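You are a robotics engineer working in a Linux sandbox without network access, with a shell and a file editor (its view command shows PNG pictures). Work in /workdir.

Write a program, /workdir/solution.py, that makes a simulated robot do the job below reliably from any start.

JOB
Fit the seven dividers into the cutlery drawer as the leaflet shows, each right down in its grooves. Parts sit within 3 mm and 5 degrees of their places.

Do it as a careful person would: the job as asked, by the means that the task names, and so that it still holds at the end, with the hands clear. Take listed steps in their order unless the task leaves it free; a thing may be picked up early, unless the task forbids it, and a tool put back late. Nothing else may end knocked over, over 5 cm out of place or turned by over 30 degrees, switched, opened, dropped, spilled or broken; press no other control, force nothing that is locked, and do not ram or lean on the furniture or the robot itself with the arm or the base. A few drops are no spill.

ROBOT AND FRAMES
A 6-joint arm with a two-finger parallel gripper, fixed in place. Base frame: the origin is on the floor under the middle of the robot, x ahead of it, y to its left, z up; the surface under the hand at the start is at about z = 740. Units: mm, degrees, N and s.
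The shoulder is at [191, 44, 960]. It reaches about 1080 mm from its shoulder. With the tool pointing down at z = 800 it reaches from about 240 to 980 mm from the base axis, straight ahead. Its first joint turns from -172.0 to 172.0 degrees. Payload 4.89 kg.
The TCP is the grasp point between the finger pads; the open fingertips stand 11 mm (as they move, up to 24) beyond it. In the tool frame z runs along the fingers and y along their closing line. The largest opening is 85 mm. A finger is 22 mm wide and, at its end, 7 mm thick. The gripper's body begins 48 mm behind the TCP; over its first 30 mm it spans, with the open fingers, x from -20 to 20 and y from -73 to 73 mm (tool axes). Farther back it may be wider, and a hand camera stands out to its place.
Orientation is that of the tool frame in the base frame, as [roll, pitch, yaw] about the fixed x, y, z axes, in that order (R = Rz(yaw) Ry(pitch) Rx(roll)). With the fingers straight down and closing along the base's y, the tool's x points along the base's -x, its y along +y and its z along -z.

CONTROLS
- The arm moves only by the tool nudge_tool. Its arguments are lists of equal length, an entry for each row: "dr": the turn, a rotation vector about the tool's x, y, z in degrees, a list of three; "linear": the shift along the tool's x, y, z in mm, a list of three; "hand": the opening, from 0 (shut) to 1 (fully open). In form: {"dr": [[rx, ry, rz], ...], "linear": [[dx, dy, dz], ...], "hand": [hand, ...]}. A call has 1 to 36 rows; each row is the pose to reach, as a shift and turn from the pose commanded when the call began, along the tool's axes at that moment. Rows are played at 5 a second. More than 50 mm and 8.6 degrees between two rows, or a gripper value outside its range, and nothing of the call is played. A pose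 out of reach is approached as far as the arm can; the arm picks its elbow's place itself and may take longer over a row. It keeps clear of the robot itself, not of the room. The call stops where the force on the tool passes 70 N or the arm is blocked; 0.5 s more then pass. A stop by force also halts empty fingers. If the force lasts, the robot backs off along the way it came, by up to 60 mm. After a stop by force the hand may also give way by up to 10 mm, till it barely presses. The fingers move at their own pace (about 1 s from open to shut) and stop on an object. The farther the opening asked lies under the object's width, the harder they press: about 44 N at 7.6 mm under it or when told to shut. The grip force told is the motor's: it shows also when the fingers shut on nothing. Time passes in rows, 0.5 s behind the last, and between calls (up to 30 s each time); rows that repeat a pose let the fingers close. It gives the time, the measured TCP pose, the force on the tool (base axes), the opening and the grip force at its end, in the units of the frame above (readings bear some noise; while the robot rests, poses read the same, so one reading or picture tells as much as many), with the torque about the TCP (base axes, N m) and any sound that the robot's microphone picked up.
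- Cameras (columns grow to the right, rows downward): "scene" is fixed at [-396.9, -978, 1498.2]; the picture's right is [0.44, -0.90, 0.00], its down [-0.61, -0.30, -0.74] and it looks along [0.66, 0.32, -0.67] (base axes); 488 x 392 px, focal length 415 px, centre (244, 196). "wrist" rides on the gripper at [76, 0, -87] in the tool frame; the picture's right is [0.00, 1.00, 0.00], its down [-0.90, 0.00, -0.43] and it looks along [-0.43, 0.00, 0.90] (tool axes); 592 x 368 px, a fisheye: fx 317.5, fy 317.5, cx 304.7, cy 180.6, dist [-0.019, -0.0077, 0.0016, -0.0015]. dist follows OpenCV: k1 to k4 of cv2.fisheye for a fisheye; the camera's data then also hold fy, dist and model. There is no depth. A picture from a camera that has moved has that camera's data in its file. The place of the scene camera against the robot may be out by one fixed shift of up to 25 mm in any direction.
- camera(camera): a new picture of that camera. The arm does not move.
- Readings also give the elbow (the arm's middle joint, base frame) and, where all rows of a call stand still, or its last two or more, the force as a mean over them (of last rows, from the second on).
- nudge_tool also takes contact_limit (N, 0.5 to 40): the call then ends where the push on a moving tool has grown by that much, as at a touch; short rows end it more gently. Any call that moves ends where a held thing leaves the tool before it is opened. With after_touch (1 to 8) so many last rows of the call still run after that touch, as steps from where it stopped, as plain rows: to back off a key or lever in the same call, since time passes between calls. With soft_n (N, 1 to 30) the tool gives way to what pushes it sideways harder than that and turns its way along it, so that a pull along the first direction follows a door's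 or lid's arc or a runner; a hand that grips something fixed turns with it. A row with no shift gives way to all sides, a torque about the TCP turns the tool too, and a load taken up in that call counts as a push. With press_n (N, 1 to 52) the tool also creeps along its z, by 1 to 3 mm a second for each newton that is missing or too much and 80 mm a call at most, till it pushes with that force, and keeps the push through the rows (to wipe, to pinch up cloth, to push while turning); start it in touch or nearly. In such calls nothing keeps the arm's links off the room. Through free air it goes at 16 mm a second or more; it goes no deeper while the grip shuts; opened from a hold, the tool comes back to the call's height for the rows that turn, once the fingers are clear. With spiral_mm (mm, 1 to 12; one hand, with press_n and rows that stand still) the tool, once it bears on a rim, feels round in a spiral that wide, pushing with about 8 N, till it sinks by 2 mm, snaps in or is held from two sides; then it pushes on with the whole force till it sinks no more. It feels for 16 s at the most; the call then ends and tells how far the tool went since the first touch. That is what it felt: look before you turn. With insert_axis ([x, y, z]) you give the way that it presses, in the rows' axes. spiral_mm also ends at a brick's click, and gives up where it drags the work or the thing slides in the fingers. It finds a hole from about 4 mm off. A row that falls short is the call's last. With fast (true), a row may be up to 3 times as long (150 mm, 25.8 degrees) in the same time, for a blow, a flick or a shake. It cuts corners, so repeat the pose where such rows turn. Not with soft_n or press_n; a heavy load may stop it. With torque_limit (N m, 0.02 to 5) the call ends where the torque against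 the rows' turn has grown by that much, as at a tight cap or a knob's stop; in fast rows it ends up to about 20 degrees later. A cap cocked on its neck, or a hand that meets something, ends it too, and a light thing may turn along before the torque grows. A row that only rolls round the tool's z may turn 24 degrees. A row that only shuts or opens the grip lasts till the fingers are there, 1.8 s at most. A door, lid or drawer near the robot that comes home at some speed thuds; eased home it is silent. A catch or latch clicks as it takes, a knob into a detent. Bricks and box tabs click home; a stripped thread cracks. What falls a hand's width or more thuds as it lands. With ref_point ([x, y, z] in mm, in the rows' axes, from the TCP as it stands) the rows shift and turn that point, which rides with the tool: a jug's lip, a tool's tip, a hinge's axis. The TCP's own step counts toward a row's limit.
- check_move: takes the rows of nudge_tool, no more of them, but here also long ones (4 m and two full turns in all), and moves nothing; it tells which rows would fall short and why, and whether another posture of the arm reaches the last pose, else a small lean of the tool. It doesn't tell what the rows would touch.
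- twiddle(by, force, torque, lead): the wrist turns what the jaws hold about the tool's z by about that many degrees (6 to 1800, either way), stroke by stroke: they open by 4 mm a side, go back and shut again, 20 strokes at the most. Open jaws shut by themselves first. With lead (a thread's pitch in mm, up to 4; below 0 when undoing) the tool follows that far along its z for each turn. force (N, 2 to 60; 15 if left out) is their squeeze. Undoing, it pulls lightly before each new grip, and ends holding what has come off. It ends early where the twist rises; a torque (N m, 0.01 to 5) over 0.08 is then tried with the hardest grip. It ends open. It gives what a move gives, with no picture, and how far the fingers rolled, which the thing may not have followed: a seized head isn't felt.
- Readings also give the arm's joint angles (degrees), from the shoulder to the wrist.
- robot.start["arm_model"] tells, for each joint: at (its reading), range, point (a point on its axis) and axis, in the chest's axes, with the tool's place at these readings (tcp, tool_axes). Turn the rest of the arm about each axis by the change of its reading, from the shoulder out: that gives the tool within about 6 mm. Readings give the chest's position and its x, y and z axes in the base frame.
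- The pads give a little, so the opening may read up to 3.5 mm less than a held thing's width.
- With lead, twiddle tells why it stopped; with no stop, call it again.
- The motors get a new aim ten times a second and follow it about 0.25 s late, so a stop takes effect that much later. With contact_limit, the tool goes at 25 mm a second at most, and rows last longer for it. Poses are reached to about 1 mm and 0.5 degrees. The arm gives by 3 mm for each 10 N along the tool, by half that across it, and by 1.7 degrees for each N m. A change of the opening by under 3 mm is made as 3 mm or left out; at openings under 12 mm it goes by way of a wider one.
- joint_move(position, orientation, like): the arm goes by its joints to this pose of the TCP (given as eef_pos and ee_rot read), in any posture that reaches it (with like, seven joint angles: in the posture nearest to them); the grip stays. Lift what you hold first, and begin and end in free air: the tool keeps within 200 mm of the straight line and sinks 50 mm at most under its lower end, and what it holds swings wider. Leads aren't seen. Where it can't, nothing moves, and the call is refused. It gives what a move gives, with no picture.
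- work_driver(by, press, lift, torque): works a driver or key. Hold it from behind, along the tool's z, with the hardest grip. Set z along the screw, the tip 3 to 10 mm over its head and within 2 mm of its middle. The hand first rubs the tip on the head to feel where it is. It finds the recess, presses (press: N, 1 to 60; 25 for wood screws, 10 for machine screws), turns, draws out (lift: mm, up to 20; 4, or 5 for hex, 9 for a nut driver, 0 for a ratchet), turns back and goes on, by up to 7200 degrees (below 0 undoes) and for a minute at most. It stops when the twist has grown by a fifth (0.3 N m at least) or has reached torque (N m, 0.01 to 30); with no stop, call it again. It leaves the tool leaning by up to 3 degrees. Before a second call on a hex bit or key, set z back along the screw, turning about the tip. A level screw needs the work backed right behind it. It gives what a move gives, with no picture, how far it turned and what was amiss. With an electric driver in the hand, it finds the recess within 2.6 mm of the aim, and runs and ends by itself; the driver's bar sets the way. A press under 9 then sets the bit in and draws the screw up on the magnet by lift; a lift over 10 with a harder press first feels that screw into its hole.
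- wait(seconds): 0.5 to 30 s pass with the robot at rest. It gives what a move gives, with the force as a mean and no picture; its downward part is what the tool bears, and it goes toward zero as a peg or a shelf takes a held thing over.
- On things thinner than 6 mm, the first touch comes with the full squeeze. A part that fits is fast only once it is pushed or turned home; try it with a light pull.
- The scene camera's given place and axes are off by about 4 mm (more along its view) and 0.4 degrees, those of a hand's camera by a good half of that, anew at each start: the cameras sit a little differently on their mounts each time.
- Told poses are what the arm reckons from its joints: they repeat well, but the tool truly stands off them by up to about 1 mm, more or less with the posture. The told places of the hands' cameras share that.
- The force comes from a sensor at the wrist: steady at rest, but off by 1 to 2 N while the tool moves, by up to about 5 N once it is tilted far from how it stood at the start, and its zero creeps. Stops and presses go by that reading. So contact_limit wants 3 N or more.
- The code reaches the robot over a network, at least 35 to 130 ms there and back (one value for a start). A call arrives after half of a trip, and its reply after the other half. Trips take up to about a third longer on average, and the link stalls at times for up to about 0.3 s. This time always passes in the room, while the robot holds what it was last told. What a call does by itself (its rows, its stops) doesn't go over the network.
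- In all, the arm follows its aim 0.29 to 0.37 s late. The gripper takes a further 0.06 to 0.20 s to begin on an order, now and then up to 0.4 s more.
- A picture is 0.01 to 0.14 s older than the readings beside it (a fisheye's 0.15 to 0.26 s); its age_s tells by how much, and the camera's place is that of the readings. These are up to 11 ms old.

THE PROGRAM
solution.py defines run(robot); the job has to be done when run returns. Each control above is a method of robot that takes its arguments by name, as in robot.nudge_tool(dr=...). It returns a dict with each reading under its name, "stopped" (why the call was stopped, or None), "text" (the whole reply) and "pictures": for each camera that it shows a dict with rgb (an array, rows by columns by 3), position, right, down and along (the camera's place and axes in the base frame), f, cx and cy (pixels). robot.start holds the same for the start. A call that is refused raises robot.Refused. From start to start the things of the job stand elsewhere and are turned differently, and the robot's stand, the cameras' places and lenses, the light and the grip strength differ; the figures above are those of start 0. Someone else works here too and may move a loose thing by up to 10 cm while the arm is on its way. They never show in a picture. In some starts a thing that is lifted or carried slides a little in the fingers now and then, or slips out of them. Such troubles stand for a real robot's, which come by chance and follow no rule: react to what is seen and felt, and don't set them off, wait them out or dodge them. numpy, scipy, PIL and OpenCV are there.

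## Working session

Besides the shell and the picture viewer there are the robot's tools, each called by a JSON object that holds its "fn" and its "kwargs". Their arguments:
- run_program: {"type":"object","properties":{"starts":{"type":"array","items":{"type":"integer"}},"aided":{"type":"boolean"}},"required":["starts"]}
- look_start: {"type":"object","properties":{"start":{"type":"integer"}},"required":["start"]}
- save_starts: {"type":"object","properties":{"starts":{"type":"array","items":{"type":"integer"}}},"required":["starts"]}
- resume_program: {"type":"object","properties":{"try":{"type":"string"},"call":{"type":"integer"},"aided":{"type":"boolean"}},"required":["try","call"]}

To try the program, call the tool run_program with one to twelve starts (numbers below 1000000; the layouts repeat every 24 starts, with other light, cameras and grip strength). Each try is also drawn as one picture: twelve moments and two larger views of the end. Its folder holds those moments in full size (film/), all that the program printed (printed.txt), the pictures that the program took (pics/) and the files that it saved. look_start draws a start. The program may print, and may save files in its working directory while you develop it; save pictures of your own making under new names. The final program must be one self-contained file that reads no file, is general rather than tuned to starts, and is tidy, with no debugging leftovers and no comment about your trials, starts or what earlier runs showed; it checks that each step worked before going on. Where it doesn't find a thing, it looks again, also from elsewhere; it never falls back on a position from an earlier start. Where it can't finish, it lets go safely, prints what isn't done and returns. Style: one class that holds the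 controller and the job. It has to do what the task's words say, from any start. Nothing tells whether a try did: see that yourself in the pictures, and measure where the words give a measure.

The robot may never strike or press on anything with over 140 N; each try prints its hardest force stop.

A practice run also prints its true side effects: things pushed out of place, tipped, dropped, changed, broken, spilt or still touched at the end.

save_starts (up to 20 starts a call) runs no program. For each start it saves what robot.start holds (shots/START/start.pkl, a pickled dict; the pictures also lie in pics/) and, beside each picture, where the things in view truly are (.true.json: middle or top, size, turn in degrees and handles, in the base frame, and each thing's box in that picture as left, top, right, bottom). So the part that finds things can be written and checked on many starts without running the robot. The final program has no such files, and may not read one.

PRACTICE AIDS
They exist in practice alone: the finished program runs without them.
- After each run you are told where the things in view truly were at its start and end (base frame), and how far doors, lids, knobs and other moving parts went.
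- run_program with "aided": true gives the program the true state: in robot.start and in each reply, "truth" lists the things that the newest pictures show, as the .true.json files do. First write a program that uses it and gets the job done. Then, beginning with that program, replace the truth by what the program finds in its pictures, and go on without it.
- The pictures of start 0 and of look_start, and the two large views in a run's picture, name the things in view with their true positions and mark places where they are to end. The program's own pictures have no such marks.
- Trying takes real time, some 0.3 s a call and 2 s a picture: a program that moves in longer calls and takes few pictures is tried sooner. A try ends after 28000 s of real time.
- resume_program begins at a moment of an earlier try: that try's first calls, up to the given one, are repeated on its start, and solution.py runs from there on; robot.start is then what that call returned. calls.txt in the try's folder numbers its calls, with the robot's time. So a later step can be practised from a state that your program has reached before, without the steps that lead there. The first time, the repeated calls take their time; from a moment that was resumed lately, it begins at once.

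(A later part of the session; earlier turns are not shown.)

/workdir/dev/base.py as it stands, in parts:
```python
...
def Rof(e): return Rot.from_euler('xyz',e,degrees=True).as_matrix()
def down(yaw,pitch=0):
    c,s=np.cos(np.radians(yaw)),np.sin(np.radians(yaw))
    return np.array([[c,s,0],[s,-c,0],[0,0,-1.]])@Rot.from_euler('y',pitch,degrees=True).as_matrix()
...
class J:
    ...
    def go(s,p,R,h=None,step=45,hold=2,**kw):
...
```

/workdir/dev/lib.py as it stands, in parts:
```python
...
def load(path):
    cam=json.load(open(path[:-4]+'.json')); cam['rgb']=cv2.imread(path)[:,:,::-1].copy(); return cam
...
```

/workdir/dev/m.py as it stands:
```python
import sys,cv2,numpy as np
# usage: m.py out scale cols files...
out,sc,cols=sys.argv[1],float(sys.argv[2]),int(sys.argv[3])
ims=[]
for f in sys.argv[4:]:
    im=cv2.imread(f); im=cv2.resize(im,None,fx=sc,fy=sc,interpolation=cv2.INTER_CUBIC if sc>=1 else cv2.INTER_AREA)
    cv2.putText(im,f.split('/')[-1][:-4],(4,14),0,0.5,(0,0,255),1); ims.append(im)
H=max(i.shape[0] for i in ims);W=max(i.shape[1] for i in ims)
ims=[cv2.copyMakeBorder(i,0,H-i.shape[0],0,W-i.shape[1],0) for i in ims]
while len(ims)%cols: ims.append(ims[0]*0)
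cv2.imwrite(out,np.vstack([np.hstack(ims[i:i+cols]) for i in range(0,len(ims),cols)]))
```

View /workdir/dev/a.png

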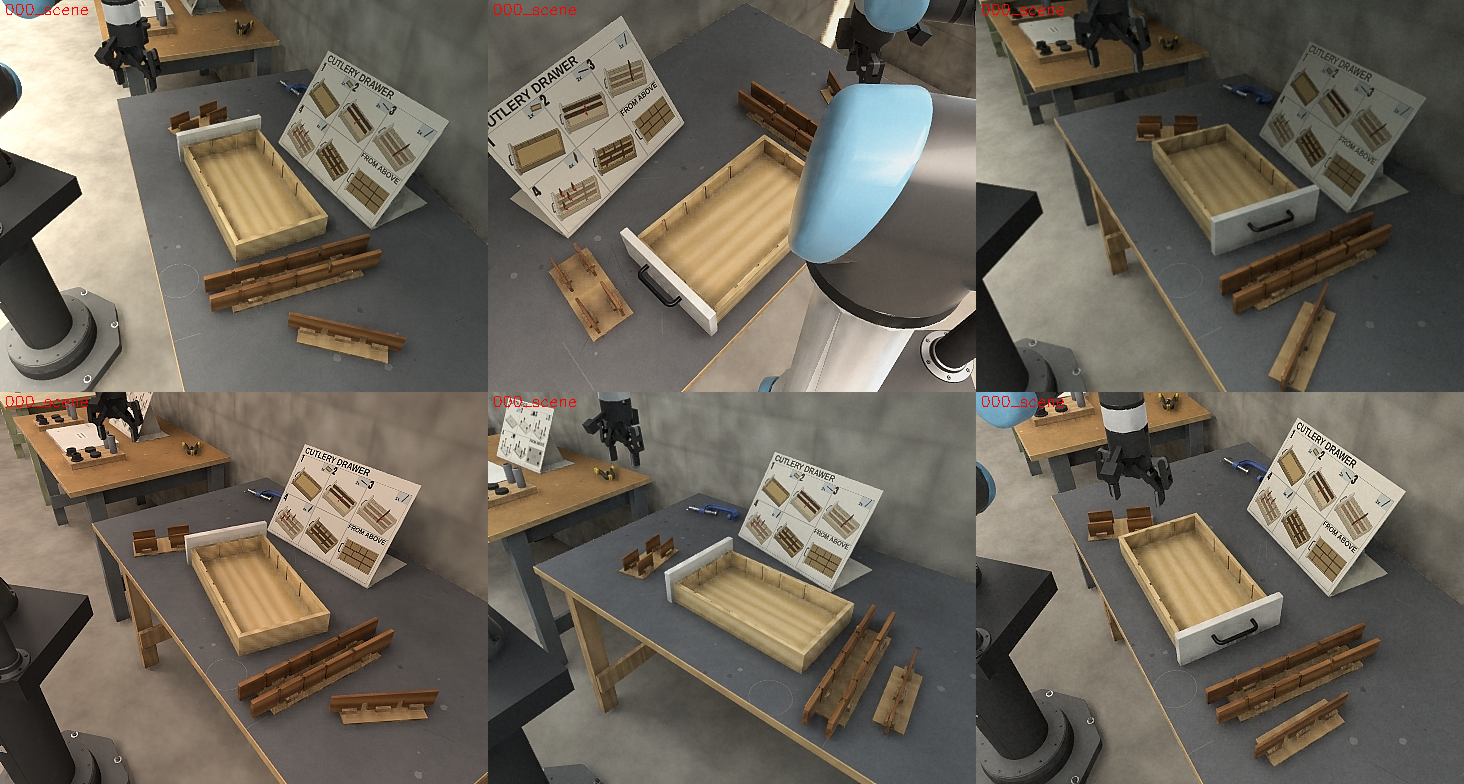

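```bash
cd /workdir && python3 dev/m.py dev/b.png 0.8 3 runs/008_start0/pics/{002,004,012,016,019,098,113,142,269}_wrist.png; python3 - <<'E'
import json,numpy as np
for s in range(24):
    T={}
    for f in ('scene','wrist'):
        for t in json.load(open(f'shots/{s}/pics/000_{f}.true.json'))['things']:
            T[(t['name'],tuple(t['centre']))]=t
    o=[]
    for (n,c),t in T.items():
        if n.startswith('short'): continue
        o.append(f"{n.split()[0][:4]}{'R' if 'rack' in n else ''}({c[0]:.0f},{c[1]:.0f},{t['yaw']:.0f})")
    print(s,' '.join(o), sum(n.startswith('short') for n,c in T))
E
```

```text
0 cutl(372,-602,-131) long(167,-813,-46) long(132,-846,-46) cros(57,-966,-168) diviR(589,-332,-115) 4
1 cutl(254,-661,-131) long(72,-890,-45) long(38,-924,-45) cros(-58,-984,-167) diviR(544,-447,-153) 4
2 cutl(344,-536,-143) long(142,-743,-43) long(109,-779,-43) cros(-27,-785,-130) 4
3 cutl(405,-665,-125) long(209,-890,-43) long(176,-925,-43) cros(-7,-905,-138) 4
4 cutl(247,-558,43) long(74,-823,-48) long(38,-855,-48) cros(-62,-869,-134) diviR(435,-270,-154) 4
5 cutl(403,-572,-130) long(222,-803,-47) long(187,-835,-47) cros(102,-889,-137) 4
6 cutl(245,-590,-129) long(153,-889,-44) long(120,-923,-44) cros(12,-917,-135) diviR(12,-917,-135) diviR(136,-906,-134) 4
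7 cutl(282,-456,-135) long(126,-727,-46) long(91,-761,-46) cros(-19,-838,-165) diviR(108,-744,-136) diviR(-19,-838,-165) 4
8 cutl(443,-649,-140) long(231,-848,-45) long(197,-882,-45) cros(187,-990,-126) 4
9 cutl(283,-670,-125) long(65,-870,-51) long(28,-901,-51) cros(-105,-917,-141) diviR(515,-448,-140) 4
10 cutl(345,-627,41) long(147,-833,-46) long(112,-866,-46) cros(-52,-859,-104) 4
11 cutl(298,-647,-133) long(108,-852,-44) long(74,-886,-44) cros(-10,-915,-132) diviR(539,-365,-151) 4
12 cutl(385,-528,-135) long(170,-754,-49) long(133,-785,-49) cros(-22,-793,-140) diviR(611,-279,-111) 4
13 cutl(347,-593,-147) long(101,-786,-46) long(66,-820,-46) cros(8,-932,-164) diviR(514,-277,-152) 4
14 cutl(238,-582,-141) long(90,-834,-48) long(54,-866,-48) cros(-108,-864,-168) diviR(530,-386,-158) 4
15 cutl(330,-654,-135) long(161,-872,-47) long(126,-905,-47) cros(63,-1005,-159) diviR(63,-1005,-159) diviR(144,-889,-137) 4
16 cutl(288,-636,-141) long(122,-873,-44) long(88,-907,-44) cros(-46,-919,-132) 4
17 cutl(305,-544,-130) long(139,-797,-39) long(109,-834,-39) cros(22,-909,-126) diviR(498,-256,-124) 4
18 cutl(327,-580,66) long(131,-814,-42) long(99,-849,-42) cros(-25,-842,-129) diviR(568,-341,-124) 4
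19 cutl(620,-347,-92) long(574,-630,4) long(577,-677,4) cros(564,-761,-84) diviR(607,40,-79) 4
20 cutl(346,-594,-136) long(135,-807,-42) long(103,-843,-42) cros(-11,-875,-158) diviR(544,-325,-124) 4
21 cutl(359,-536,-143) long(196,-798,-49) long(160,-829,-49) cros(-2,-843,-118) diviR(625,-286,-144) 4
22 cutl(312,-658,-133) long(122,-884,-45) long(88,-918,-45) cros(-41,-929,-143) diviR(520,-369,-156) 4
23 cutl(278,-510,-132) long(109,-753,-53) long(71,-782,-53) cros(-98,-816,-118) diviR(541,-287,-163) 4
```

View /workdir/dev/b.png

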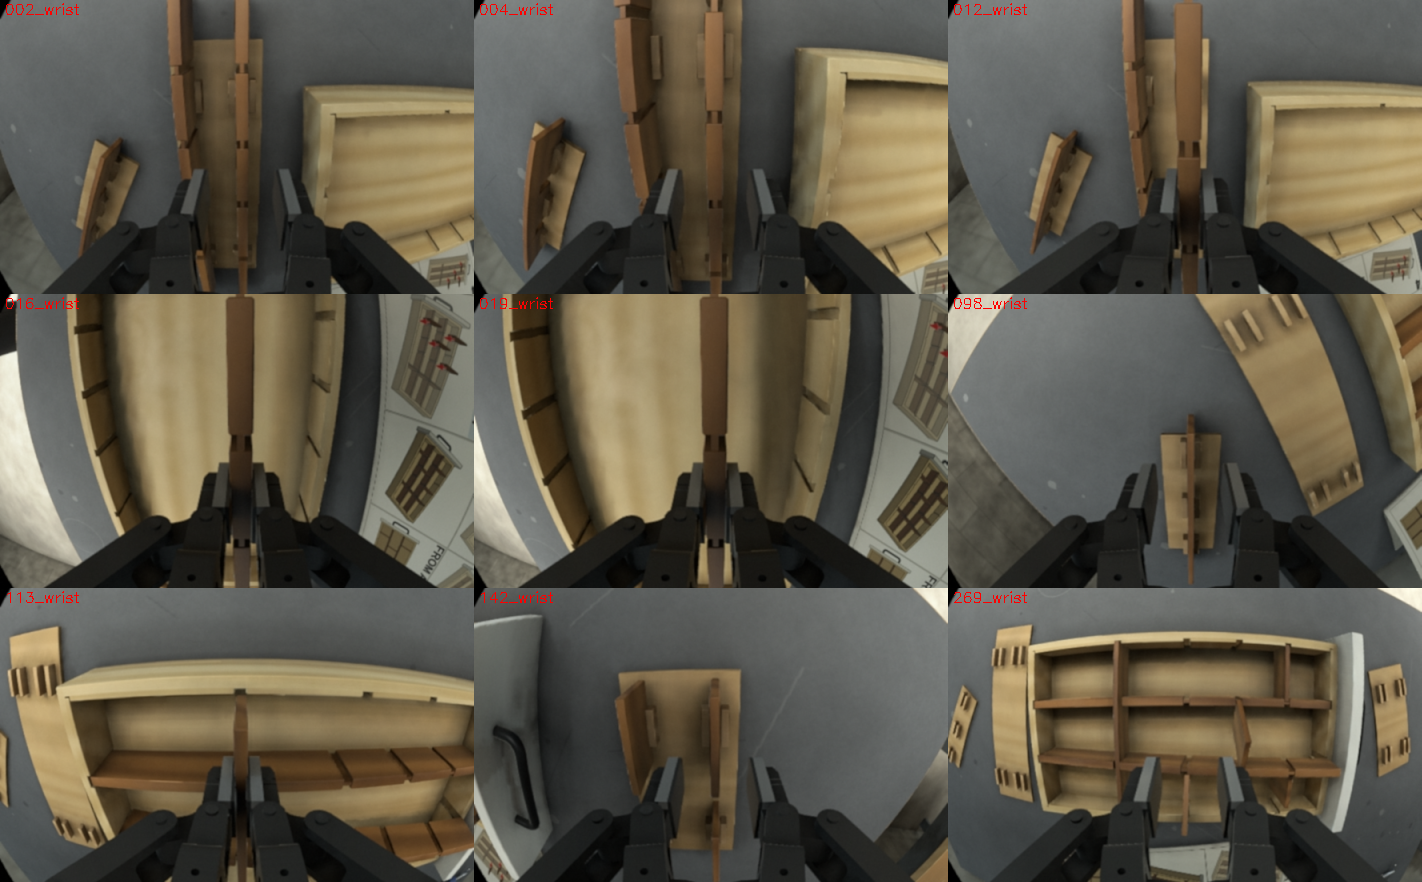

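```bash
cd /workdir && cut -c1-170 runs/008_start0/printed.txt | sed -n '1,42p'
```

```text
===== long 0 36.67
7.2 [139.7, -783.7, 794.6] [-179.8, 0.0, 134.3] err [-0.07 -0.63  0.6 ] [-0.14  0.14  0.12] F [0.3, 0.0, -0.4] [0.13, -0.12, -0.32] T [-0.01, 0.04, 0.01] w 34.1 0.1 None 
9.5 [139.7, -783.7, 794.7] [-179.8, 0.0, 134.3] err [-0.07 -0.63  0.7 ] [-0.14  0.14  0.12] F [0.2, 0.0, -0.2] [0.24, -0.04, -0.06] T [-0.03, -0.04, 0.03] w 9.9 44.6 None
11.3 [139.6, -783.6, 814.3] [-179.8, -0.1, 134.3] err [-0.17 -0.53  0.3 ] [-0.07  0.21  0.12] F [0.0, -0.1, -1.8] [-0.09, 0.04, -1.51] T [0.05, 0.04, 0.01] w 9.9 43.9 Non
21.9 [409.8, -614.3, 852.5] [179.9, -0.1, 48.8] err [ 0.4  -0.15  0.5 ] [ 0.01 -0.14  0.02] F [0.1, 0.1, -1.6] [0.12, -0.09, -1.41] T [0.02, -0.02, 0.0] w 9.9 43.4 None [
23.5 [410.0, -614.2, 848.5] [179.9, -0.1, 48.8] err [ 0.6  -0.05  0.5 ] [ 0.01 -0.14  0.02] F [0.0, -0.1, -1.5] [-0.01, 0.0, -1.62] T [0.05, -0.04, 0.02] w 9.9 43.6 None 
24.8 [409.7, -614.4, 846.5] [179.9, -0.3, 48.8] err [ 0.3  -0.25  0.5 ] [ 0.16 -0.27  0.02] F [-0.7, -0.8, -0.6] [-0.42, -0.58, -0.65] T [0.16, -0.15, 0.01] w 9.9 43.9 No
26.4 [409.4, -614.7, 843.3] [179.9, -0.7, 48.8] err [ 0.   -0.55  1.3 ] [ 0.46 -0.54  0.02] F [-1.4, -2.0, 1.8] [-1.49, -1.98, 1.75] T [0.32, -0.22, 0.02] w 9.9 44.0 None
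  wiggle 1 30.1 [409.1, -614.8, 842.6] [179.9, -0.7, 48.7] err [-0.3  -0.65  0.6 ] [ 0.46 -0.54 -0.08] F [-0.7, -1.8, 1.6] [-1.03, -1.9, 1.55] T [0.37, -0.26, -0.01] w 9.
  wiggle 2 33.9 [409.0, -614.6, 842.7] [-179.9, -0.1, 48.8] err [-0.4  -0.45  0.7 ] [0.14 0.01 0.02] F [-1.2, -1.1, 0.1] [-1.34, -1.08, 0.42] T [0.26, -0.22, 0.05] w 9.9 
  wiggle 3 37.6 [408.9, -615.0, 842.1] [-179.9, 0.2, 48.7] err [-0.5  -0.85  0.1 ] [-0.08  0.21 -0.08] F [-1.7, -1.6, -0.9] [-1.31, -1.61, -0.58] T [0.08, -0.1, 0.01] w 9
39.0 [408.9, -615.1, 841.9] [-179.9, 0.0, 48.8] err [-0.5  -0.95  1.9 ] [0.07 0.08 0.02] F [-3.1, -2.6, 1.2] [-3.09, -2.59, 0.63] T [0.17, -0.09, 0.05] w 9.9 44.0 None []
  wiggle 1 42.7 [408.9, -615.1, 841.5] [-180.0, -0.1, 48.8] err [-0.5  -0.95  1.5 ] [ 0.08 -0.07  0.02] F [-2.7, -2.7, 1.2] [-2.97, -2.89, 1.32] T [0.22, -0.14, 0.06] w 9
  wiggle 2 46.5 [409.1, -615.0, 841.2] [-179.9, 0.0, 48.9] err [-0.3  -0.85  1.2 ] [0.07 0.08 0.12] F [-2.7, -2.2, 0.3] [-2.6, -2.13, 0.44] T [0.24, -0.15, 0.09] w 9.9 43
  wiggle 3 50.2 [408.7, -614.9, 840.1] [180.0, 0.2, 48.7] err [-0.7  -0.75  0.1 ] [-0.15  0.13 -0.08] F [-1.0, -2.4, -0.6] [-0.83, -2.13, -0.84] T [0.12, -0.04, 0.01] w 9
51.6 [408.9, -614.9, 839.4] [-179.9, 0.0, 48.8] err [-0.5  -0.75  1.4 ] [0.07 0.08 0.02] F [-3.3, -3.5, 0.6] [-3.07, -3.13, 0.51] T [0.3, -0.15, 0.08] w 9.9 44.3 None []
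53.3 [408.0, -615.8, 831.8] [180.0, -0.1, 48.7] err [-1.4  -1.65  1.8 ] [ 0.08 -0.07 -0.08] F [-3.8, -4.6, 1.9] [-3.96, -4.41, 1.74] T [0.32, -0.21, 0.03] w 9.9 44.0 None
  wiggle 1 57.1 [408.1, -615.7, 831.5] [180.0, 0.0, 48.7] err [-1.3  -1.55  1.5 ] [-0.   -0.   -0.08] F [-3.7, -4.1, 1.2] [-3.4, -3.87, 1.1] T [0.26, -0.23, 0.02] w 9.9 4
  wiggle 2 60.8 [408.5, -615.2, 831.1] [-179.9, 0.0, 48.9] err [-0.9  -1.05  1.1 ] [0.07 0.08 0.12] F [-2.8, -2.2, 0.5] [-2.79, -2.01, 0.64] T [0.28, -0.07, 0.12] w 9.9 4
  wiggle 3 64.6 [409.0, -614.9, 830.1] [-179.9, 0.2, 48.8] err [-0.4  -0.75  0.1 ] [-0.08  0.21  0.02] F [-2.5, -1.5, -0.4] [-1.66, -1.07, -0.6] T [0.08, -0.16, 0.06] w 9
66.3 [408.9, -615.3, 828.5] [179.9, 0.1, 48.8] err [-0.5  -1.15  8.5 ] [-0.14 -0.01  0.02] F [-3.6, -0.9, 16.0] [-3.61, -0.62, 15.6] T [0.29, -0.14, 0.05] w 9.9 44.0 None
  wiggle 1 70.1 [408.8, -615.5, 828.4] [179.9, 0.2, 48.8] err [-0.6  -1.35  8.4 ] [-0.22  0.06  0.02] F [-3.6, -0.9, 15.7] [-3.47, -0.89, 15.82] T [0.21, -0.12, 0.03] w 9
  wiggle 2 73.8 [408.9, -615.6, 828.3] [179.9, 0.3, 48.8] err [-0.5  -1.45  8.3 ] [-0.29  0.12  0.02] F [-3.1, -0.3, 15.9] [-3.07, -0.33, 15.94] T [0.18, -0.07, 0.03] w 9
  wiggle 3 77.6 [409.0, -615.7, 828.3] [179.9, 0.3, 48.7] err [-0.4  -1.55  8.3 ] [-0.29  0.12 -0.08] F [-2.5, -0.7, 15.8] [-2.67, -0.32, 16.11] T [0.21, 0.02, 0.01] w 9.
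STUCK
80.6 [409.1, -615.7, 828.3] [-180.0, 0.3, 48.7] err [-0.3  -1.55  8.3 ] [-0.23  0.2  -0.08] F [-0.1, -0.1, 0.0] [-0.01, -0.21, -0.02] T [0.02, -0.01, 0.0] w 29.9 0.1 None
===== long 0 -36.67
91.2 [105.1, -816.6, 794.1] [180.0, 0.1, 134.3] err [-0.25  0.1   0.1 ] [-0.07 -0.07  0.12] F [0.8, -0.5, -0.2] [0.63, -0.48, -0.25] T [0.07, 0.11, 0.0] w 34.1 0.1 None [
93.6 [105.1, -816.6, 794.1] [180.0, 0.1, 134.3] err [-0.25  0.1   0.1 ] [-0.07 -0.07  0.12] F [0.4, -0.4, -0.2] [0.59, -0.53, -0.03] T [0.04, 0.02, 0.01] w 9.9 43.4 None 
95.4 [105.1, -816.5, 814.5] [180.0, 0.0, 134.3] err [-0.25  0.2   0.5 ] [ 0.   -0.    0.12] F [0.0, -0.3, -1.8] [0.04, -0.05, -1.94] T [0.06, 0.04, -0.01] w 9.9 43.6 None
105.9 [354.2, -566.1, 852.3] [-179.9, -0.2, 49.0] err [-0.03 -0.28  0.3 ] [ 0.22 -0.06  0.22] F [0.1, -0.3, -1.6] [0.2, -0.36, -1.63] T [0.07, -0.02, 0.0] w 9.9 43.7 None
107.5 [354.2, -566.4, 847.9] [-179.9, -0.2, 49.0] err [-0.03 -0.58 -0.1 ] [ 0.22 -0.06  0.22] F [0.1, -0.5, -1.4] [0.24, -0.46, -1.21] T [0.1, -0.03, 0.0] w 9.9 43.7 None
108.9 [354.5, -566.0, 846.3] [-179.9, -0.2, 48.9] err [ 0.27 -0.18  0.3 ] [ 0.22 -0.06  0.12] F [0.0, -0.3, -1.2] [0.05, -0.41, -1.37] T [0.08, -0.01, -0.04] w 9.9 43.9 N
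110.4 [354.1, -566.3, 843.0] [-180.0, -0.5, 48.9] err [-0.13 -0.48  1.  ] [ 0.38 -0.33  0.12] F [-0.8, -1.4, 1.6] [-0.93, -1.4, 1.65] T [0.39, -0.28, -0.01] w 9.9 43.7 No
  wiggle 1 114.2 [354.1, -566.3, 843.0] [-180.0, -0.2, 48.9] err [-0.13 -0.48  1.  ] [ 0.15 -0.13  0.12] F [-0.2, -0.7, 0.6] [-0.34, -0.77, 0.43] T [0.18, -0.17, -0.04] w
  wiggle 2 117.9 [353.9, -566.2, 842.6] [180.0, 0.2, 48.9] err [-0.33 -0.38  0.6 ] [-0.15  0.13  0.12] F [0.7, -0.4, -1.5] [0.45, -0.47, -1.36] T [0.04, 0.05, -0.05] w 9.
119.3 [354.1, -566.3, 839.7] [180.0, 0.2, 48.9] err [-0.13 -0.48 -0.3 ] [-0.15  0.13  0.12] F [-0.1, -0.2, -1.3] [0.15, -0.37, -1.42] T [0.02, -0.07, -0.05] w 9.9 43.7 No
120.6 [354.0, -566.3, 838.1] [180.0, 0.2, 48.9] err [-0.23 -0.48  0.1 ] [-0.15  0.13  0.12] F [0.1, -0.4, -1.4] [-0.08, -0.26, -1.46] T [0.09, -0.02, -0.02] w 9.9 44.0 No
122.4 [354.2, -566.0, 829.9] [180.0, 0.2, 48.9] err [-0.03 -0.18 -0.1 ] [-0.15  0.13  0.12] F [0.1, -0.6, -0.9] [0.0, -0.43, -0.93] T [0.09, -0.03, -0.03] w 9.9 43.9 None
124.1 [354.1, -566.3, 820.1] [180.0, 0.2, 48.9] err [-0.13 -0.48  0.1 ] [-0.15  0.13  0.12] F [-0.1, 0.0, -1.4] [-0.09, -0.11, -1.28] T [0.02, -0.04, 0.0] w 9.9 44.0 None
125.5 [354.4, -566.1, 817.4] [180.0, 0.2, 48.9] err [ 0.17 -0.28  0.4 ] [-0.15  0.13  0.12] F [0.1, -0.7, -1.0] [0.25, -0.63, -1.11] T [0.12, -0.03, 0.0] w 9.9 44.2 None 
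126.8 [354.3, -566.0, 815.1] [180.0, 0.2, 48.9] err [ 0.07 -0.18  0.1 ] [-0.15  0.13  0.12] F [0.0, -0.3, -1.1] [0.06, -0.18, -1.03] T [0.07, -0.04, -0.02] w 9.9 44.1 Non
```

```bash
cd /workdir && cat dev/base.py > solution.py && cat >> solution.py <<'E'
def u(a): return np.array([np.cos(np.radians(a)),np.sin(np.radians(a)),0])
def run(robot):
    j=J(robot); Z=np.array([0,0,1.])
    D=np.array([355.52,-620.07,0]); A=-131.22
    M=np.stack([u(A),u(A+90),Z])
    def bot(o,off=0): return M@(np.array(o['eef_pos'])+Rof(o['ee_rot'])@[off,0,46]-D)
    c,a=(551.54,-283.43),-25.1
    R=down(a+180); p=np.r_[c,794]
    j.go(p+Z*40,R,h=0.4,quiet=True); j.go(p,R,step=10); j.go(p,R,h=0,hold=4)
    j.go(p+Z*20,R,step=8,quiet=True); j.go(p+Z*110,R,step=30,quiet=True)
    R=down(A+90+180)
    def peck(x,y,zs=(847,845,843)):
        t=D+x*u(A)+y*u(A+90)
        j.go(np.r_[j.p[:2],852],R,quiet=True,hold=0)
        o=j.go(t+Z*852,R,quiet=True); b=bot(o); f0=np.array(o['mean force'])
        s='%6.2f %6.2f |'%(b[0],b[1])
        for z in zs:
            o=j.go(t+Z*z,R,step=2,quiet=True,hold=3); b=bot(o)
            s+=' %6.2f %6.2f %5.1f F%s |'%(b[0],b[1],b[2]-2,np.round(M@(np.array(o['mean force'])-f0),1))
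        print(s)
    j.go(D-70*u(A)+72.6*u(A+90)+Z*904,R,quiet=True)
    print('lateral')
    for dx in np.arange(-2.8,2.9,0.35): peck(-70+dx,72.9)
    print('length')
    for dy in np.arange(0,4,0.35): peck(-70,73.3+dy)
    print('end groove')
    j.go(j.p+Z*60,R,quiet=True); R=down(A+180); j.go(D+157*u(A)+36.67*u(A+90)+Z*904,R,quiet=True)
    for dy in list(np.arange(-5,-1.9,0.4))+list(np.arange(2,5.1,0.4)): peck(157.5,36.67+dy)
    print('end groove depth')
    for dx in np.arange(0,4,0.4): peck(158+dx,36.67)
    j.go(j.p+Z*60,R,quiet=True)
E
```

```text
(no output)
```

{"fn": "run_program", "kwargs": {"starts": [0], "aided": true}}

```text
start 0: the program ran to its end; ended at 447 s after 284 calls; force stops 0; side effects: cd short0 is still touched; picture: runs/009_start0/film.png
truly, at the start (base frame, mm): cutlery drawer middle [372.0, -602.0, 787.0], turned -131.0 degrees; long divider middle [167.0, -813.0, 769.0], turned -46.0 degrees; long divider middle [132.0, -846.0, 769.0], turned -46.0 degrees; cross divider middle [57.0, -966.0, 769.0], turned -168.0 degrees; short divider middle [551.0, -285.0, 769.0], turned -115.0 degrees; short divider middle [650.0, -331.0, 769.0], turned -115.0 degrees; short divider middle [528.0, -333.0, 769.0], turned -115.0 degrees; short divider middle [627.0, -380.0, 769.0], turned -115.0 degrees; divider rack middle [589.0, -332.0, 749.0], turned -115.0 degrees
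truly, at the end (base frame, mm): cutlery drawer middle [372.0, -602.0, 787.0], turned -131.0 degrees; long divider middle [167.0, -813.0, 769.0], turned -46.0 degrees; long divider middle [132.0, -846.0, 769.0], turned -46.0 degrees; cross divider middle [57.0, -966.0, 769.0], turned -168.0 degrees; short divider middle [277.0, -766.0, 879.0], turned 139.0 degrees; short divider middle [528.0, -333.0, 769.0], turned -115.0 degrees; divider rack middle [150.0, -829.0, 749.0], turned -136.0 degrees; leaflet middle [567.0, -831.0, 873.0], turned -125.0 degrees; divider rack middle [57.0, -966.0, 749.0], turned -168.0 degrees
[ 0.5 -0.1 -0.1] | 157.90  35.01 795.4 F[ 0.3 -0.  -0.1] |
157.73  38.85 | 157.89  39.12 799.2 F[0.2 0.2 0.4] | 157.81  39.06 797.4 F[0.5 0.2 0.6] | 157.96  39.05 794.9 F[-0.1  0.2  0.3] |
158.01  38.83 | 157.96  39.19 799.5 F[ 0.1 -0.  -0.1] | 158.16  38.96 797.3 F[-0.1  0.3 -0.1] | 158.24  39.03 795.7 F[0.  0.  0.2] |
157.27  39.38 | 157.36  39.73 799.5 F[-0.1 -0.1  0.2] | 157.41  39.37 797.5 F[ 0.1 -0.4  0.5] | 157.28  39.44 795.4 F[ 0.4 -0.7  0.2] |
157.81  40.12 | 157.87  39.91 799.6 F[-0.2 -0.3  0.1] | 158.09  39.82 797.9 F[-0.2 -0.4  1. ] | 158.23  39.60 797.4 F[-0.8 -1.4  3.7] |
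157.98  40.54 | 157.77  40.48 799.7 F[-0.2 -0.1  0.2] | 157.78  40.62 798.2 F[-0.6 -0.4  1.8] | 157.38  40.80 797.7 F[-2.3 -0.8  5.8] |
157.95  40.11 | 157.38  41.07 799.2 F[-0.1 -0.4  0.2] | 157.37  40.93 797.9 F[-0.6 -0.1  0.8] | 157.09  40.95 797.6 F[-2.3 -0.5  4.2] |
157.93  40.75 | 157.17  41.16 799.5 F[-0.1  0.3  0.6] | 157.10  41.09 797.8 F[-0.3  0.1  1.3] | 156.83  41.18 797.5 F[-1.5 -0.3  4.3] |
157.99  41.74 | 158.20  41.66 799.4 F[-0.2 -0.4  0.1] | 158.00  41.67 798.4 F[-1.1 -0.5  2.2] | 157.52  41.85 797.8 F[-2.6 -1.   5.4] |
end groove depth
158.43  36.54 | 158.50  36.60 799.2 F[ 0.1  0.2 -0.1] | 158.57  36.53 797.2 F[-0.1 -0.  -0.1] | 158.57  36.53 795.1 F[-0.5  0.1 -0.1] |
158.28  36.41 | 158.72  36.66 799.6 F[0.1 0.2 0. ] | 158.44  36.68 797.4 F[ 0.  -0.2  0.1] | 158.64  36.59 795.4 F[-0.1 -0.1  0.2] |
158.50  36.60 | 158.66  36.88 798.9 F[0.2 0.2 0.1] | 158.74  36.94 796.9 F[ 0.1  0.2 -0.1] | 158.50  36.60 795.7 F[ 0.1 -0.1 -0.1] |
158.87  36.79 | 158.95  37.00 799.4 F[-0.  -0.3  0.2] | 158.81  37.01 797.3 F[ 0.  -0.1 -0. ] | 158.81  37.01 795.3 F[ 0.2 -0.1  0.1] |
159.91  36.51 | 159.92  36.65 799.3 F[ 0.3 -0.1  0.2] | 160.05  36.50 797.3 F[ 0.3 -0.1  0.2] | 159.92  36.65 795.0 F[ 0.4 -0.1  0.4] |
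160.15  36.85 | 160.21  36.77 799.5 F[-0.4  0.1  0. ] | 160.36  36.76 797.3 F[-0.2 -0.1 -0.2] | 160.21  36.77 795.3 F[-0.1 -0.3 -0. ] |
160.16  36.99 | 160.16  36.99 799.0 F[-0.1  0.1  0.5] | 160.36  36.91 797.3 F[0.  0.3 0.7] | 160.45  37.11 795.3 F[0.1 0.4 0.5] |
160.22  36.92 | 161.27  36.63 799.5 F[ 0.1 -0.   0.4] | 161.27  36.63 797.9 F[-0.9  0.1  2.3] | 160.73  36.82 797.3 F[-2.5 -0.1  6.1] |
161.52  36.19 | 161.34  36.70 799.4 F[0.1 0.  0.6] | 161.26  36.43 798.2 F[-0.6 -0.1  2.1] | 160.78  36.46 797.7 F[-2.3 -0.3  6. ] |
161.60  36.26 | 161.72  37.03 799.4 F[ 0.1 -0.   1. ] | 161.58  36.97 798.7 F[-1.  -0.1  3.3] | 161.17  37.08 798.2 F[-2.2 -0.5  6. ] |
```

```bash
cd /workdir && cut -c1-140 runs/009_start0/printed.txt | sed -n '3,44p' | awk -F'|' '{print $1"|"$3"|"$4}'
```

```text
lateral||
-72.86  72.83 | -72.74  72.56 798.9 F[-0.5 -1.6  4. ] | -72.70  72.44 798.6 F[-0.8 -3.3  7.5] 
-72.24  72.82 | -72.53  72.78 799.0 F[-0.1 -1.7  3.8] | -72.47  72.72 798.8 F[-0.5 -3.4  7.8] 
-72.08  73.09 | -72.01  73.10 799.4 F[-0.3 -1.8  4.4] | -71.89  72.97 799.2 F[-0.6 -3.3  8.1] 
-71.82  72.65 | -71.60  72.93 799.1 F[-0.6 -1.5  4.2] | -71.54  72.87 798.9 F[-0.9 -3.   8. ] 
-71.68  72.64 | -71.47  72.64 799.1 F[-0.4 -1.8  3.7] | -71.35  72.55 799.0 F[-1.5 -5.6  8.5] 
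-70.92  73.44 | -70.40  73.86 798.7 F[ 1.3 -0.4  3.9] | -70.13  73.72 798.2 F[1.7 0.6 5.5] 
-69.95  73.09 | -69.63  73.51 798.1 F[0.9 0.  2.4] | -69.45  73.39 797.7 F[1.7 1.  5.5] 
-70.74  72.93 | -70.09  73.18 798.2 F[ 1.  -0.1  3. ] | -69.23  73.04 795.0 F[1.8 0.  0.5] 
-69.81  73.09 | -69.51  73.43 797.8 F[ 0.7 -0.5  2.5] | -69.31  73.12 795.0 F[ 1.3 -0.3  0.6] 
-69.39  73.06 | -69.39  73.06 797.0 F[0.  0.1 0.6] | -69.38  73.20 794.8 F[0.  0.  0.6] 
-69.24  73.05 | -69.25  72.91 797.1 F[0.2 0.2 0.4] | -69.24  73.05 795.2 F[0.  0.1 0.4] 
-69.17  73.11 | -68.43  72.63 797.2 F[-0.2 -0.2  0.4] | -68.78  72.52 795.2 F[-0.2 -0.1  0.2] 
-68.49  72.64 | -68.41  72.85 797.0 F[ 0.3 -0.   0.5] | -68.49  72.64 795.0 F[0.2 0.  0.8] 
-68.76  72.80 | -68.66  73.58 797.8 F[-0.6  0.3  1.6] | -68.61  73.59 797.7 F[-2.3  0.1  4.5] 
-67.96  73.11 | -68.46  73.27 797.9 F[-0.7 -0.2  1.4] | -68.37  72.83 795.5 F[-2.2  0.   1.2] 
-67.43  72.64 | -67.99  72.97 798.2 F[-0.9  0.3  2.4] | -68.06  73.06 797.5 F[-1.9 -0.5  6. ] 
-67.26  73.06 | -67.59  73.01 798.3 F[-1.6  0.9  2.8] | -67.79  73.11 798.0 F[-1.9 -0.5  6.5] 
length||
-69.90  73.80 | -69.33  73.98 797.8 F[0.9 0.2 2.2] | -69.36  73.40 795.3 F[0.8 0.3 0.7] 
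-69.35  73.62 | -69.29  73.41 797.3 F[-0.  -0.   0.1] | -69.36  73.48 795.1 F[ 0.2  0.1 -0.2] 
-70.04  73.81 | -69.75  74.01 798.0 F[ 0.9 -0.3  2.1] | -69.40  73.69 795.7 F[ 0.9 -0.4 -0.3] 
-69.76  73.79 | -69.81  74.23 797.6 F[0.3 0.2 1.6] | -69.39  74.04 795.5 F[ 0.6 -0.3  0.7] 
-69.80  74.29 | -69.41  74.90 797.8 F[0.1 0.1 1.5] | -69.35  74.85 797.7 F[-0.  -0.9  4.8] 
-69.43  74.48 | -69.74  75.22 798.0 F[ 0.6 -0.2  2.8] | -69.55  75.15 797.8 F[ 0.2 -1.9  7.3] 
-69.76  74.85 | -69.55  74.99 797.9 F[-0.3 -0.5  2.9] | -69.48  75.00 797.8 F[-0.4 -1.3  5.4] 
-69.22  75.60 | -69.28  75.75 798.3 F[ 0.1 -1.4  2.9] | -69.23  75.62 798.1 F[-0.3 -2.6  6.1] 
-69.58  75.41 | -69.35  75.83 798.7 F[-0.4 -1.7  4. ] | -69.36  75.77 798.5 F[-0.6 -2.6  6.4] 
-69.91  76.85 | -69.86  76.71 799.5 F[-0.1 -1.8  4.1] | -69.81  76.52 799.2 F[-0.5 -3.5  8. ] 
-69.88  76.35 | -69.58  76.69 799.5 F[ 0.  -2.5  4.3] | -69.52  76.64 799.3 F[-0.3 -4.1  8.2] 
-70.26  76.94 | -69.92  77.93 799.6 F[-0.1 -1.4  4.6] | -69.77  78.22 799.5 F[-0.4 -2.9  8.4] 
end groove||
157.51  32.28 | 157.38  32.43 797.8 F[-0.2 -0.1  1.4] | 157.16  32.37 797.5 F[-1.9 -0.2  4.5] 
158.18  31.66 | 157.08  32.16 797.6 F[-0.5  0.4  1.3] | 157.00  32.10 797.6 F[-3.1  0.6  4.5] 
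157.60  32.62 | 157.39  32.71 798.2 F[-0.6 -0.1  1.9] | 157.19  32.73 797.9 F[-1.5 -0.4  4.1] 
157.31  32.50 | 157.38  33.42 798.1 F[-0.8 -0.2  2.1] | 157.10  33.44 797.8 F[-1.7 -0.4  4.2] 
157.83  32.82 | 157.85  33.04 798.1 F[-1.  -0.1  2.8] | 157.30  33.15 797.6 F[-2.3 -0.4  5.9] 
157.41  34.05 | 157.26  33.92 797.7 F[-0.1 -0.   0.9] | 156.98  33.94 797.5 F[-1.8 -0.2  4.1] 
158.08  34.43 | 158.17  34.65 797.2 F[0.2 0.4 0.9] | 158.10  34.79 795.2 F[-0.2  0.4  0.3] 
158.16  34.57 | 158.09  34.65 797.6 F[ 0.5 -0.1 -0.1] | 157.90  35.01 795.4 F[ 0.3 -0.  -0.1] 
157.73  38.85 | 157.81  39.06 797.4 F[0.5 0.2 0.6] | 157.96  39.05 794.9 F[-0.1  0.2  0.3] 
158.01  38.83 | 158.16  38.96 797.3 F[-0.1  0.3 -0.1] | 158.24  39.03 795.7 F[0.  0.  0.2] 
```

```bash
cd /workdir && python3 -c "
import pickle,numpy as np
q,g,h=pickle.load(open('dev/ba0.pkl','rb'));print(q,h.round(2));print({k:round(float(v),2) for k,v in g.items()})"; cat dev/ba3.py | head -40; python3 dev/ba2.py 2>&1 | grep -v med | cut -c1-260
```

```text
[ 355.51667408 -620.06512637 -131.22147533] [ 1.38  0.65 -1.88  0.04 -0.01  0.1   0.05 -0.32 -0.12]
{'xi0': -189.68, 'xi1': 190.46, 'yi': 105.42, 'yo': 116.87, 'xo1': 202.0, 'xp0': -201.78, 'xp1': -219.47, 'yp': 127.75, 'zr': 799.58, 'zp': 834.58, 'g0': -129.71, 'g1': -69.72, 'g2': -9.8, 'g3': 70.22, 'gw': 7.67, 'gd': 3.39, 'ey': 36.64, 'ew': 11.66, 'ed': 3.48, 'zf': 748.0}
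import sys; sys.path.insert(0,'dev')
from ba import *
def segs2(g):
    S,N=segs(g)
    for i,n in enumerate(N):
        if n in('yi','xi','gs'): S[i,:,2]=g['zl']
        if n in('gv','ev'): S[i,0,2]=g['zl']-1
        if n in('gd','ed'): S[i,:,2]=g['zg']
    return S,N
cams=[load(f) for f in sorted(glob.glob('runs/005_start0/pics/0*_wrist.png'))][1:33]
q,g,h,e=run(cams,[355.5,-620,-131.2],segs2,dict(G0,zl=799,zr=799.6,zg=799.6,gw=7.4,ew=11.4,gd=3.5,ed=3.5,ey=36.67),BOX,['xo1','zf'],hs=(3,3,3,.4,.4,.4,.001,.001,.001),Rs=(3,2,1.5))
ims=[]
for f,box in (('runs/004_start0/pics/043_wrist.png',(180,0,300,90)),('runs/008_start0/pics/248_wrist.png',(240,100,360,190)),('runs/008_start0/pics/047_wrist.png',(0,110,120,200)),('runs/005_start0/pics/126_wrist.png',(120,60,240,150)),('runs/008_start0/pics/104_wrist.png',(240,120,360,210)),('runs/008_start0/pics/019_wrist.png',(240,140,360,230))):
    im=cv2.imread(f)[box[1]:box[3],box[0]:box[2]]; ims.append(cv2.resize(cv2.convertScaleAbs(im,alpha=1.5),None,fx=4.5,fy=4.5,interpolation=cv2.INTER_CUBIC))
cv2.imwrite('dev/a.png',np.vstack([np.hstack(ims[:3]),np.hstack(ims[3:])]))
q [ 167.62 -811.78  -45.82] 
h [ 1.38  0.65 -1.88  0.04 -0.01  0.1   0.05 -0.32 -0.12]
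{'z': 791.66, 'g0': -130.51, 'g1': -70.79, 'g2': -10.18, 'g3': 69.59, 't': 9.56, 'l': 384.37, 'gw': 6.47, 'nw': 7.99, 'gd': 2.78}
arm err rms [0.075 0.079 0.051 0.001 0.001 0.001]
{'gd': (183, 0.4), 'v': (1206, 0.26), 'end': (155, 0.3), 'top': (3416, 0.25)}
q [ 133.2  -845.41  -45.82] 
h [ 1.38  0.65 -1.88  0.04 -0.01  0.1   0.05 -0.32 -0.12]
{'z': 791.34, 'g0': -130.8, 'g1': -70.43, 'g2': -10.25, 'g3': 69.57, 't': 9.42, 'l': 384.76, 'gw': 6.81, 'nw': 8.07, 'gd': 2.65}
arm err rms [0.078 0.083 0.04  0.001 0.001 0.001]
{'gd': (49, 0.38), 'v': (1288, 0.34), 'end': (103, 0.26), 'top': (2740, 0.25)}
q [  57.8  -965.25  -77.99] 
h [ 1.38  0.65 -1.88  0.04 -0.01  0.1   0.05 -0.32 -0.12]
{'z': 791.36, 't': 5.58, 'l': 213.21}
arm err rms [0.105 0.013 0.057 0.001 0.002 0.001]
{'end': (9, 0.3), 'v': (126, 0.13), 'top': (1077, 0.22)}
q [ 551.54 -283.43  -25.24] 
h [ 1.38  0.65 -1.88  0.04 -0.01  0.1   0.05 -0.32 -0.12]
{'z': 791.51, 't': 5.08, 'l': 69.17}
arm err rms [0.039 0.072 0.036 0.001 0.001 0.   ]
{'end': (22, 0.34), 'v': (274, 0.27), 'top': (465, 0.2)}
q [ 650.83 -330.08  -25.17] 
h [ 1.38  0.65 -1.88  0.04 -0.01  0.1   0.05 -0.32 -0.12]
{'z': 791.52, 't': 4.99, 'l': 68.37}
arm err rms [0.024 0.046 0.027 0.001 0.    0.   ]
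{'end': (19, 0.17), 'v': (224, 0.28), 'top': (385, 0.19)}
q [ 528.29 -332.35  -25.03] 
h [ 1.38  0.65 -1.88  0.04 -0.01  0.1   0.05 -0.32 -0.12]
{'z': 791.61, 't': 5.19, 'l': 68.42}
arm err rms [0.033 0.064 0.018 0.001 0.001 0.   ]
{'end': (20, 0.52), 'v': (191, 0.21), 'top': (421, 0.23)}
q [ 627.37 -379.33  -24.95] 
h [ 1.38  0.65 -1.88  0.04 -0.01  0.1   0.05 -0.32 -0.12]
{'z': 790.87, 't': 6.37, 'l': 68.73}
arm err rms [0.018 0.01  0.01  0.    0.    0.   ]
{'end': (14, 0.45), 'v': (233, 0.41), 'top': (237, 0.24)}
```

```bash
cd /workdir
python3 - <<'E'
import json,numpy as np
for s in range(24):
    c=json.load(open(f'shots/{s}/pics/000_scene.json'))
    p=np.array(c['position']);a=np.array(c['along']);h=p+a*(740-p[2])/a[2]
    az0=np.degrees(np.arctan2(h[1],h[0]-60))
    T=[t for f in('scene','wrist') for t in json.load(open(f'shots/{s}/pics/000_{f}.true.json'))['things'] if 'divider' in t['name']]
    az=[np.degrees(np.arctan2(t['centre'][1],t['centre'][0]-60)) for t in T]; r=[np.hypot(t['centre'][1],t['centre'][0]-60) for t in T]
    import pickle; st=pickle.load(open(f'shots/{s}/start.pkl','rb'))
    print(s,round(az0),round(np.hypot(h[1],h[0]-60)),round(min(az)-az0),round(max(az)-az0),round(min(r)),round(max(r)),st['eef_pos'],st['ee_rot'][2])
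E
cat dev/base.py > solution.py && cat >> solution.py <<'E'
def run(robot):
    j=J(robot)
    c=robot.start['pictures']['scene']; p=np.array(c['position']);a=np.array(c['along']);h=p+a*(740-p[2])/a[2]
    az0=np.degrees(np.arctan2(h[1],h[0]-60))
    j.go(np.r_[j.p[:2],1090],j.R,quiet=True,hold=0)
    for r,azs in ((500,(40,15,-10,-35)),(770,(-40,-20,0,20,40))):
        for d in azs:
            a=np.radians(az0+d)
            j.go([60+r*np.cos(a),r*np.sin(a),1090],down(az0+d+180,0),hold=3,quiet=True)
            robot.camera(camera='wrist')
E
```

```text
0 -65 678 -26 35 568 966 [314.9, -340.2, 1018.6] -179.9
1 -69 729 -27 31 597 991 [246.7, -432.6, 1017.3] -180.0
2 -62 582 -34 40 491 790 [246.1, -422.4, 1079.1] 180.0
3 -65 691 -29 38 596 932 [28.0, -472.0, 996.2] 180.0
4 -70 660 -27 41 402 878 [187.4, -469.0, 1041.9] -180.0
5 -64 791 -23 37 699 890 [365.3, -443.9, 1094.8] 180.0
6 -77 719 -16 42 536 925 [-164.7, -758.4, 1010.0] -180.0
7 -69 610 -26 41 549 842 [53.7, -591.4, 1052.4] 179.9
8 -62 750 -20 36 657 998 [225.2, -483.5, 1022.6] -180.0
9 -70 678 -31 28 582 932 [500.5, -177.5, 1006.2] 180.0
10 -66 664 -31 36 594 868 [257.0, -419.3, 1084.9] -180.0
11 -70 626 -24 37 541 918 [462.1, -349.6, 1006.0] -180.0
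12 -60 555 -36 36 561 797 [584.3, -147.8, 1012.8] -180.0
13 -62 644 -31 36 471 933 [494.0, -198.2, 1090.4] -180.0
14 -69 645 -32 34 547 880 [515.7, -217.3, 1000.7] -179.9
15 -69 827 -21 32 592 1005 [-163.0, -758.5, 1007.3] 180.0
16 -69 651 -28 37 546 925 [272.5, -510.3, 1100.0] 180.0
17 -59 597 -33 33 451 910 [274.7, -443.7, 996.9] -180.0
18 -66 639 -30 35 557 850 [452.4, -94.6, 1017.9] 180.0
19 -22 630 -34 29 491 913 [582.4, 60.8, 1062.0] -179.9
20 -62 611 -33 31 528 878 [583.8, -127.9, 1064.9] -180.0
21 -60 604 -34 38 572 845 [426.6, -165.7, 1049.0] 180.0
22 -65 629 -31 32 528 934 [368.1, -484.1, 1039.7] -180.0
23 -66 554 -35 41 502 831 [564.2, -128.7, 1080.3] -180.0
```

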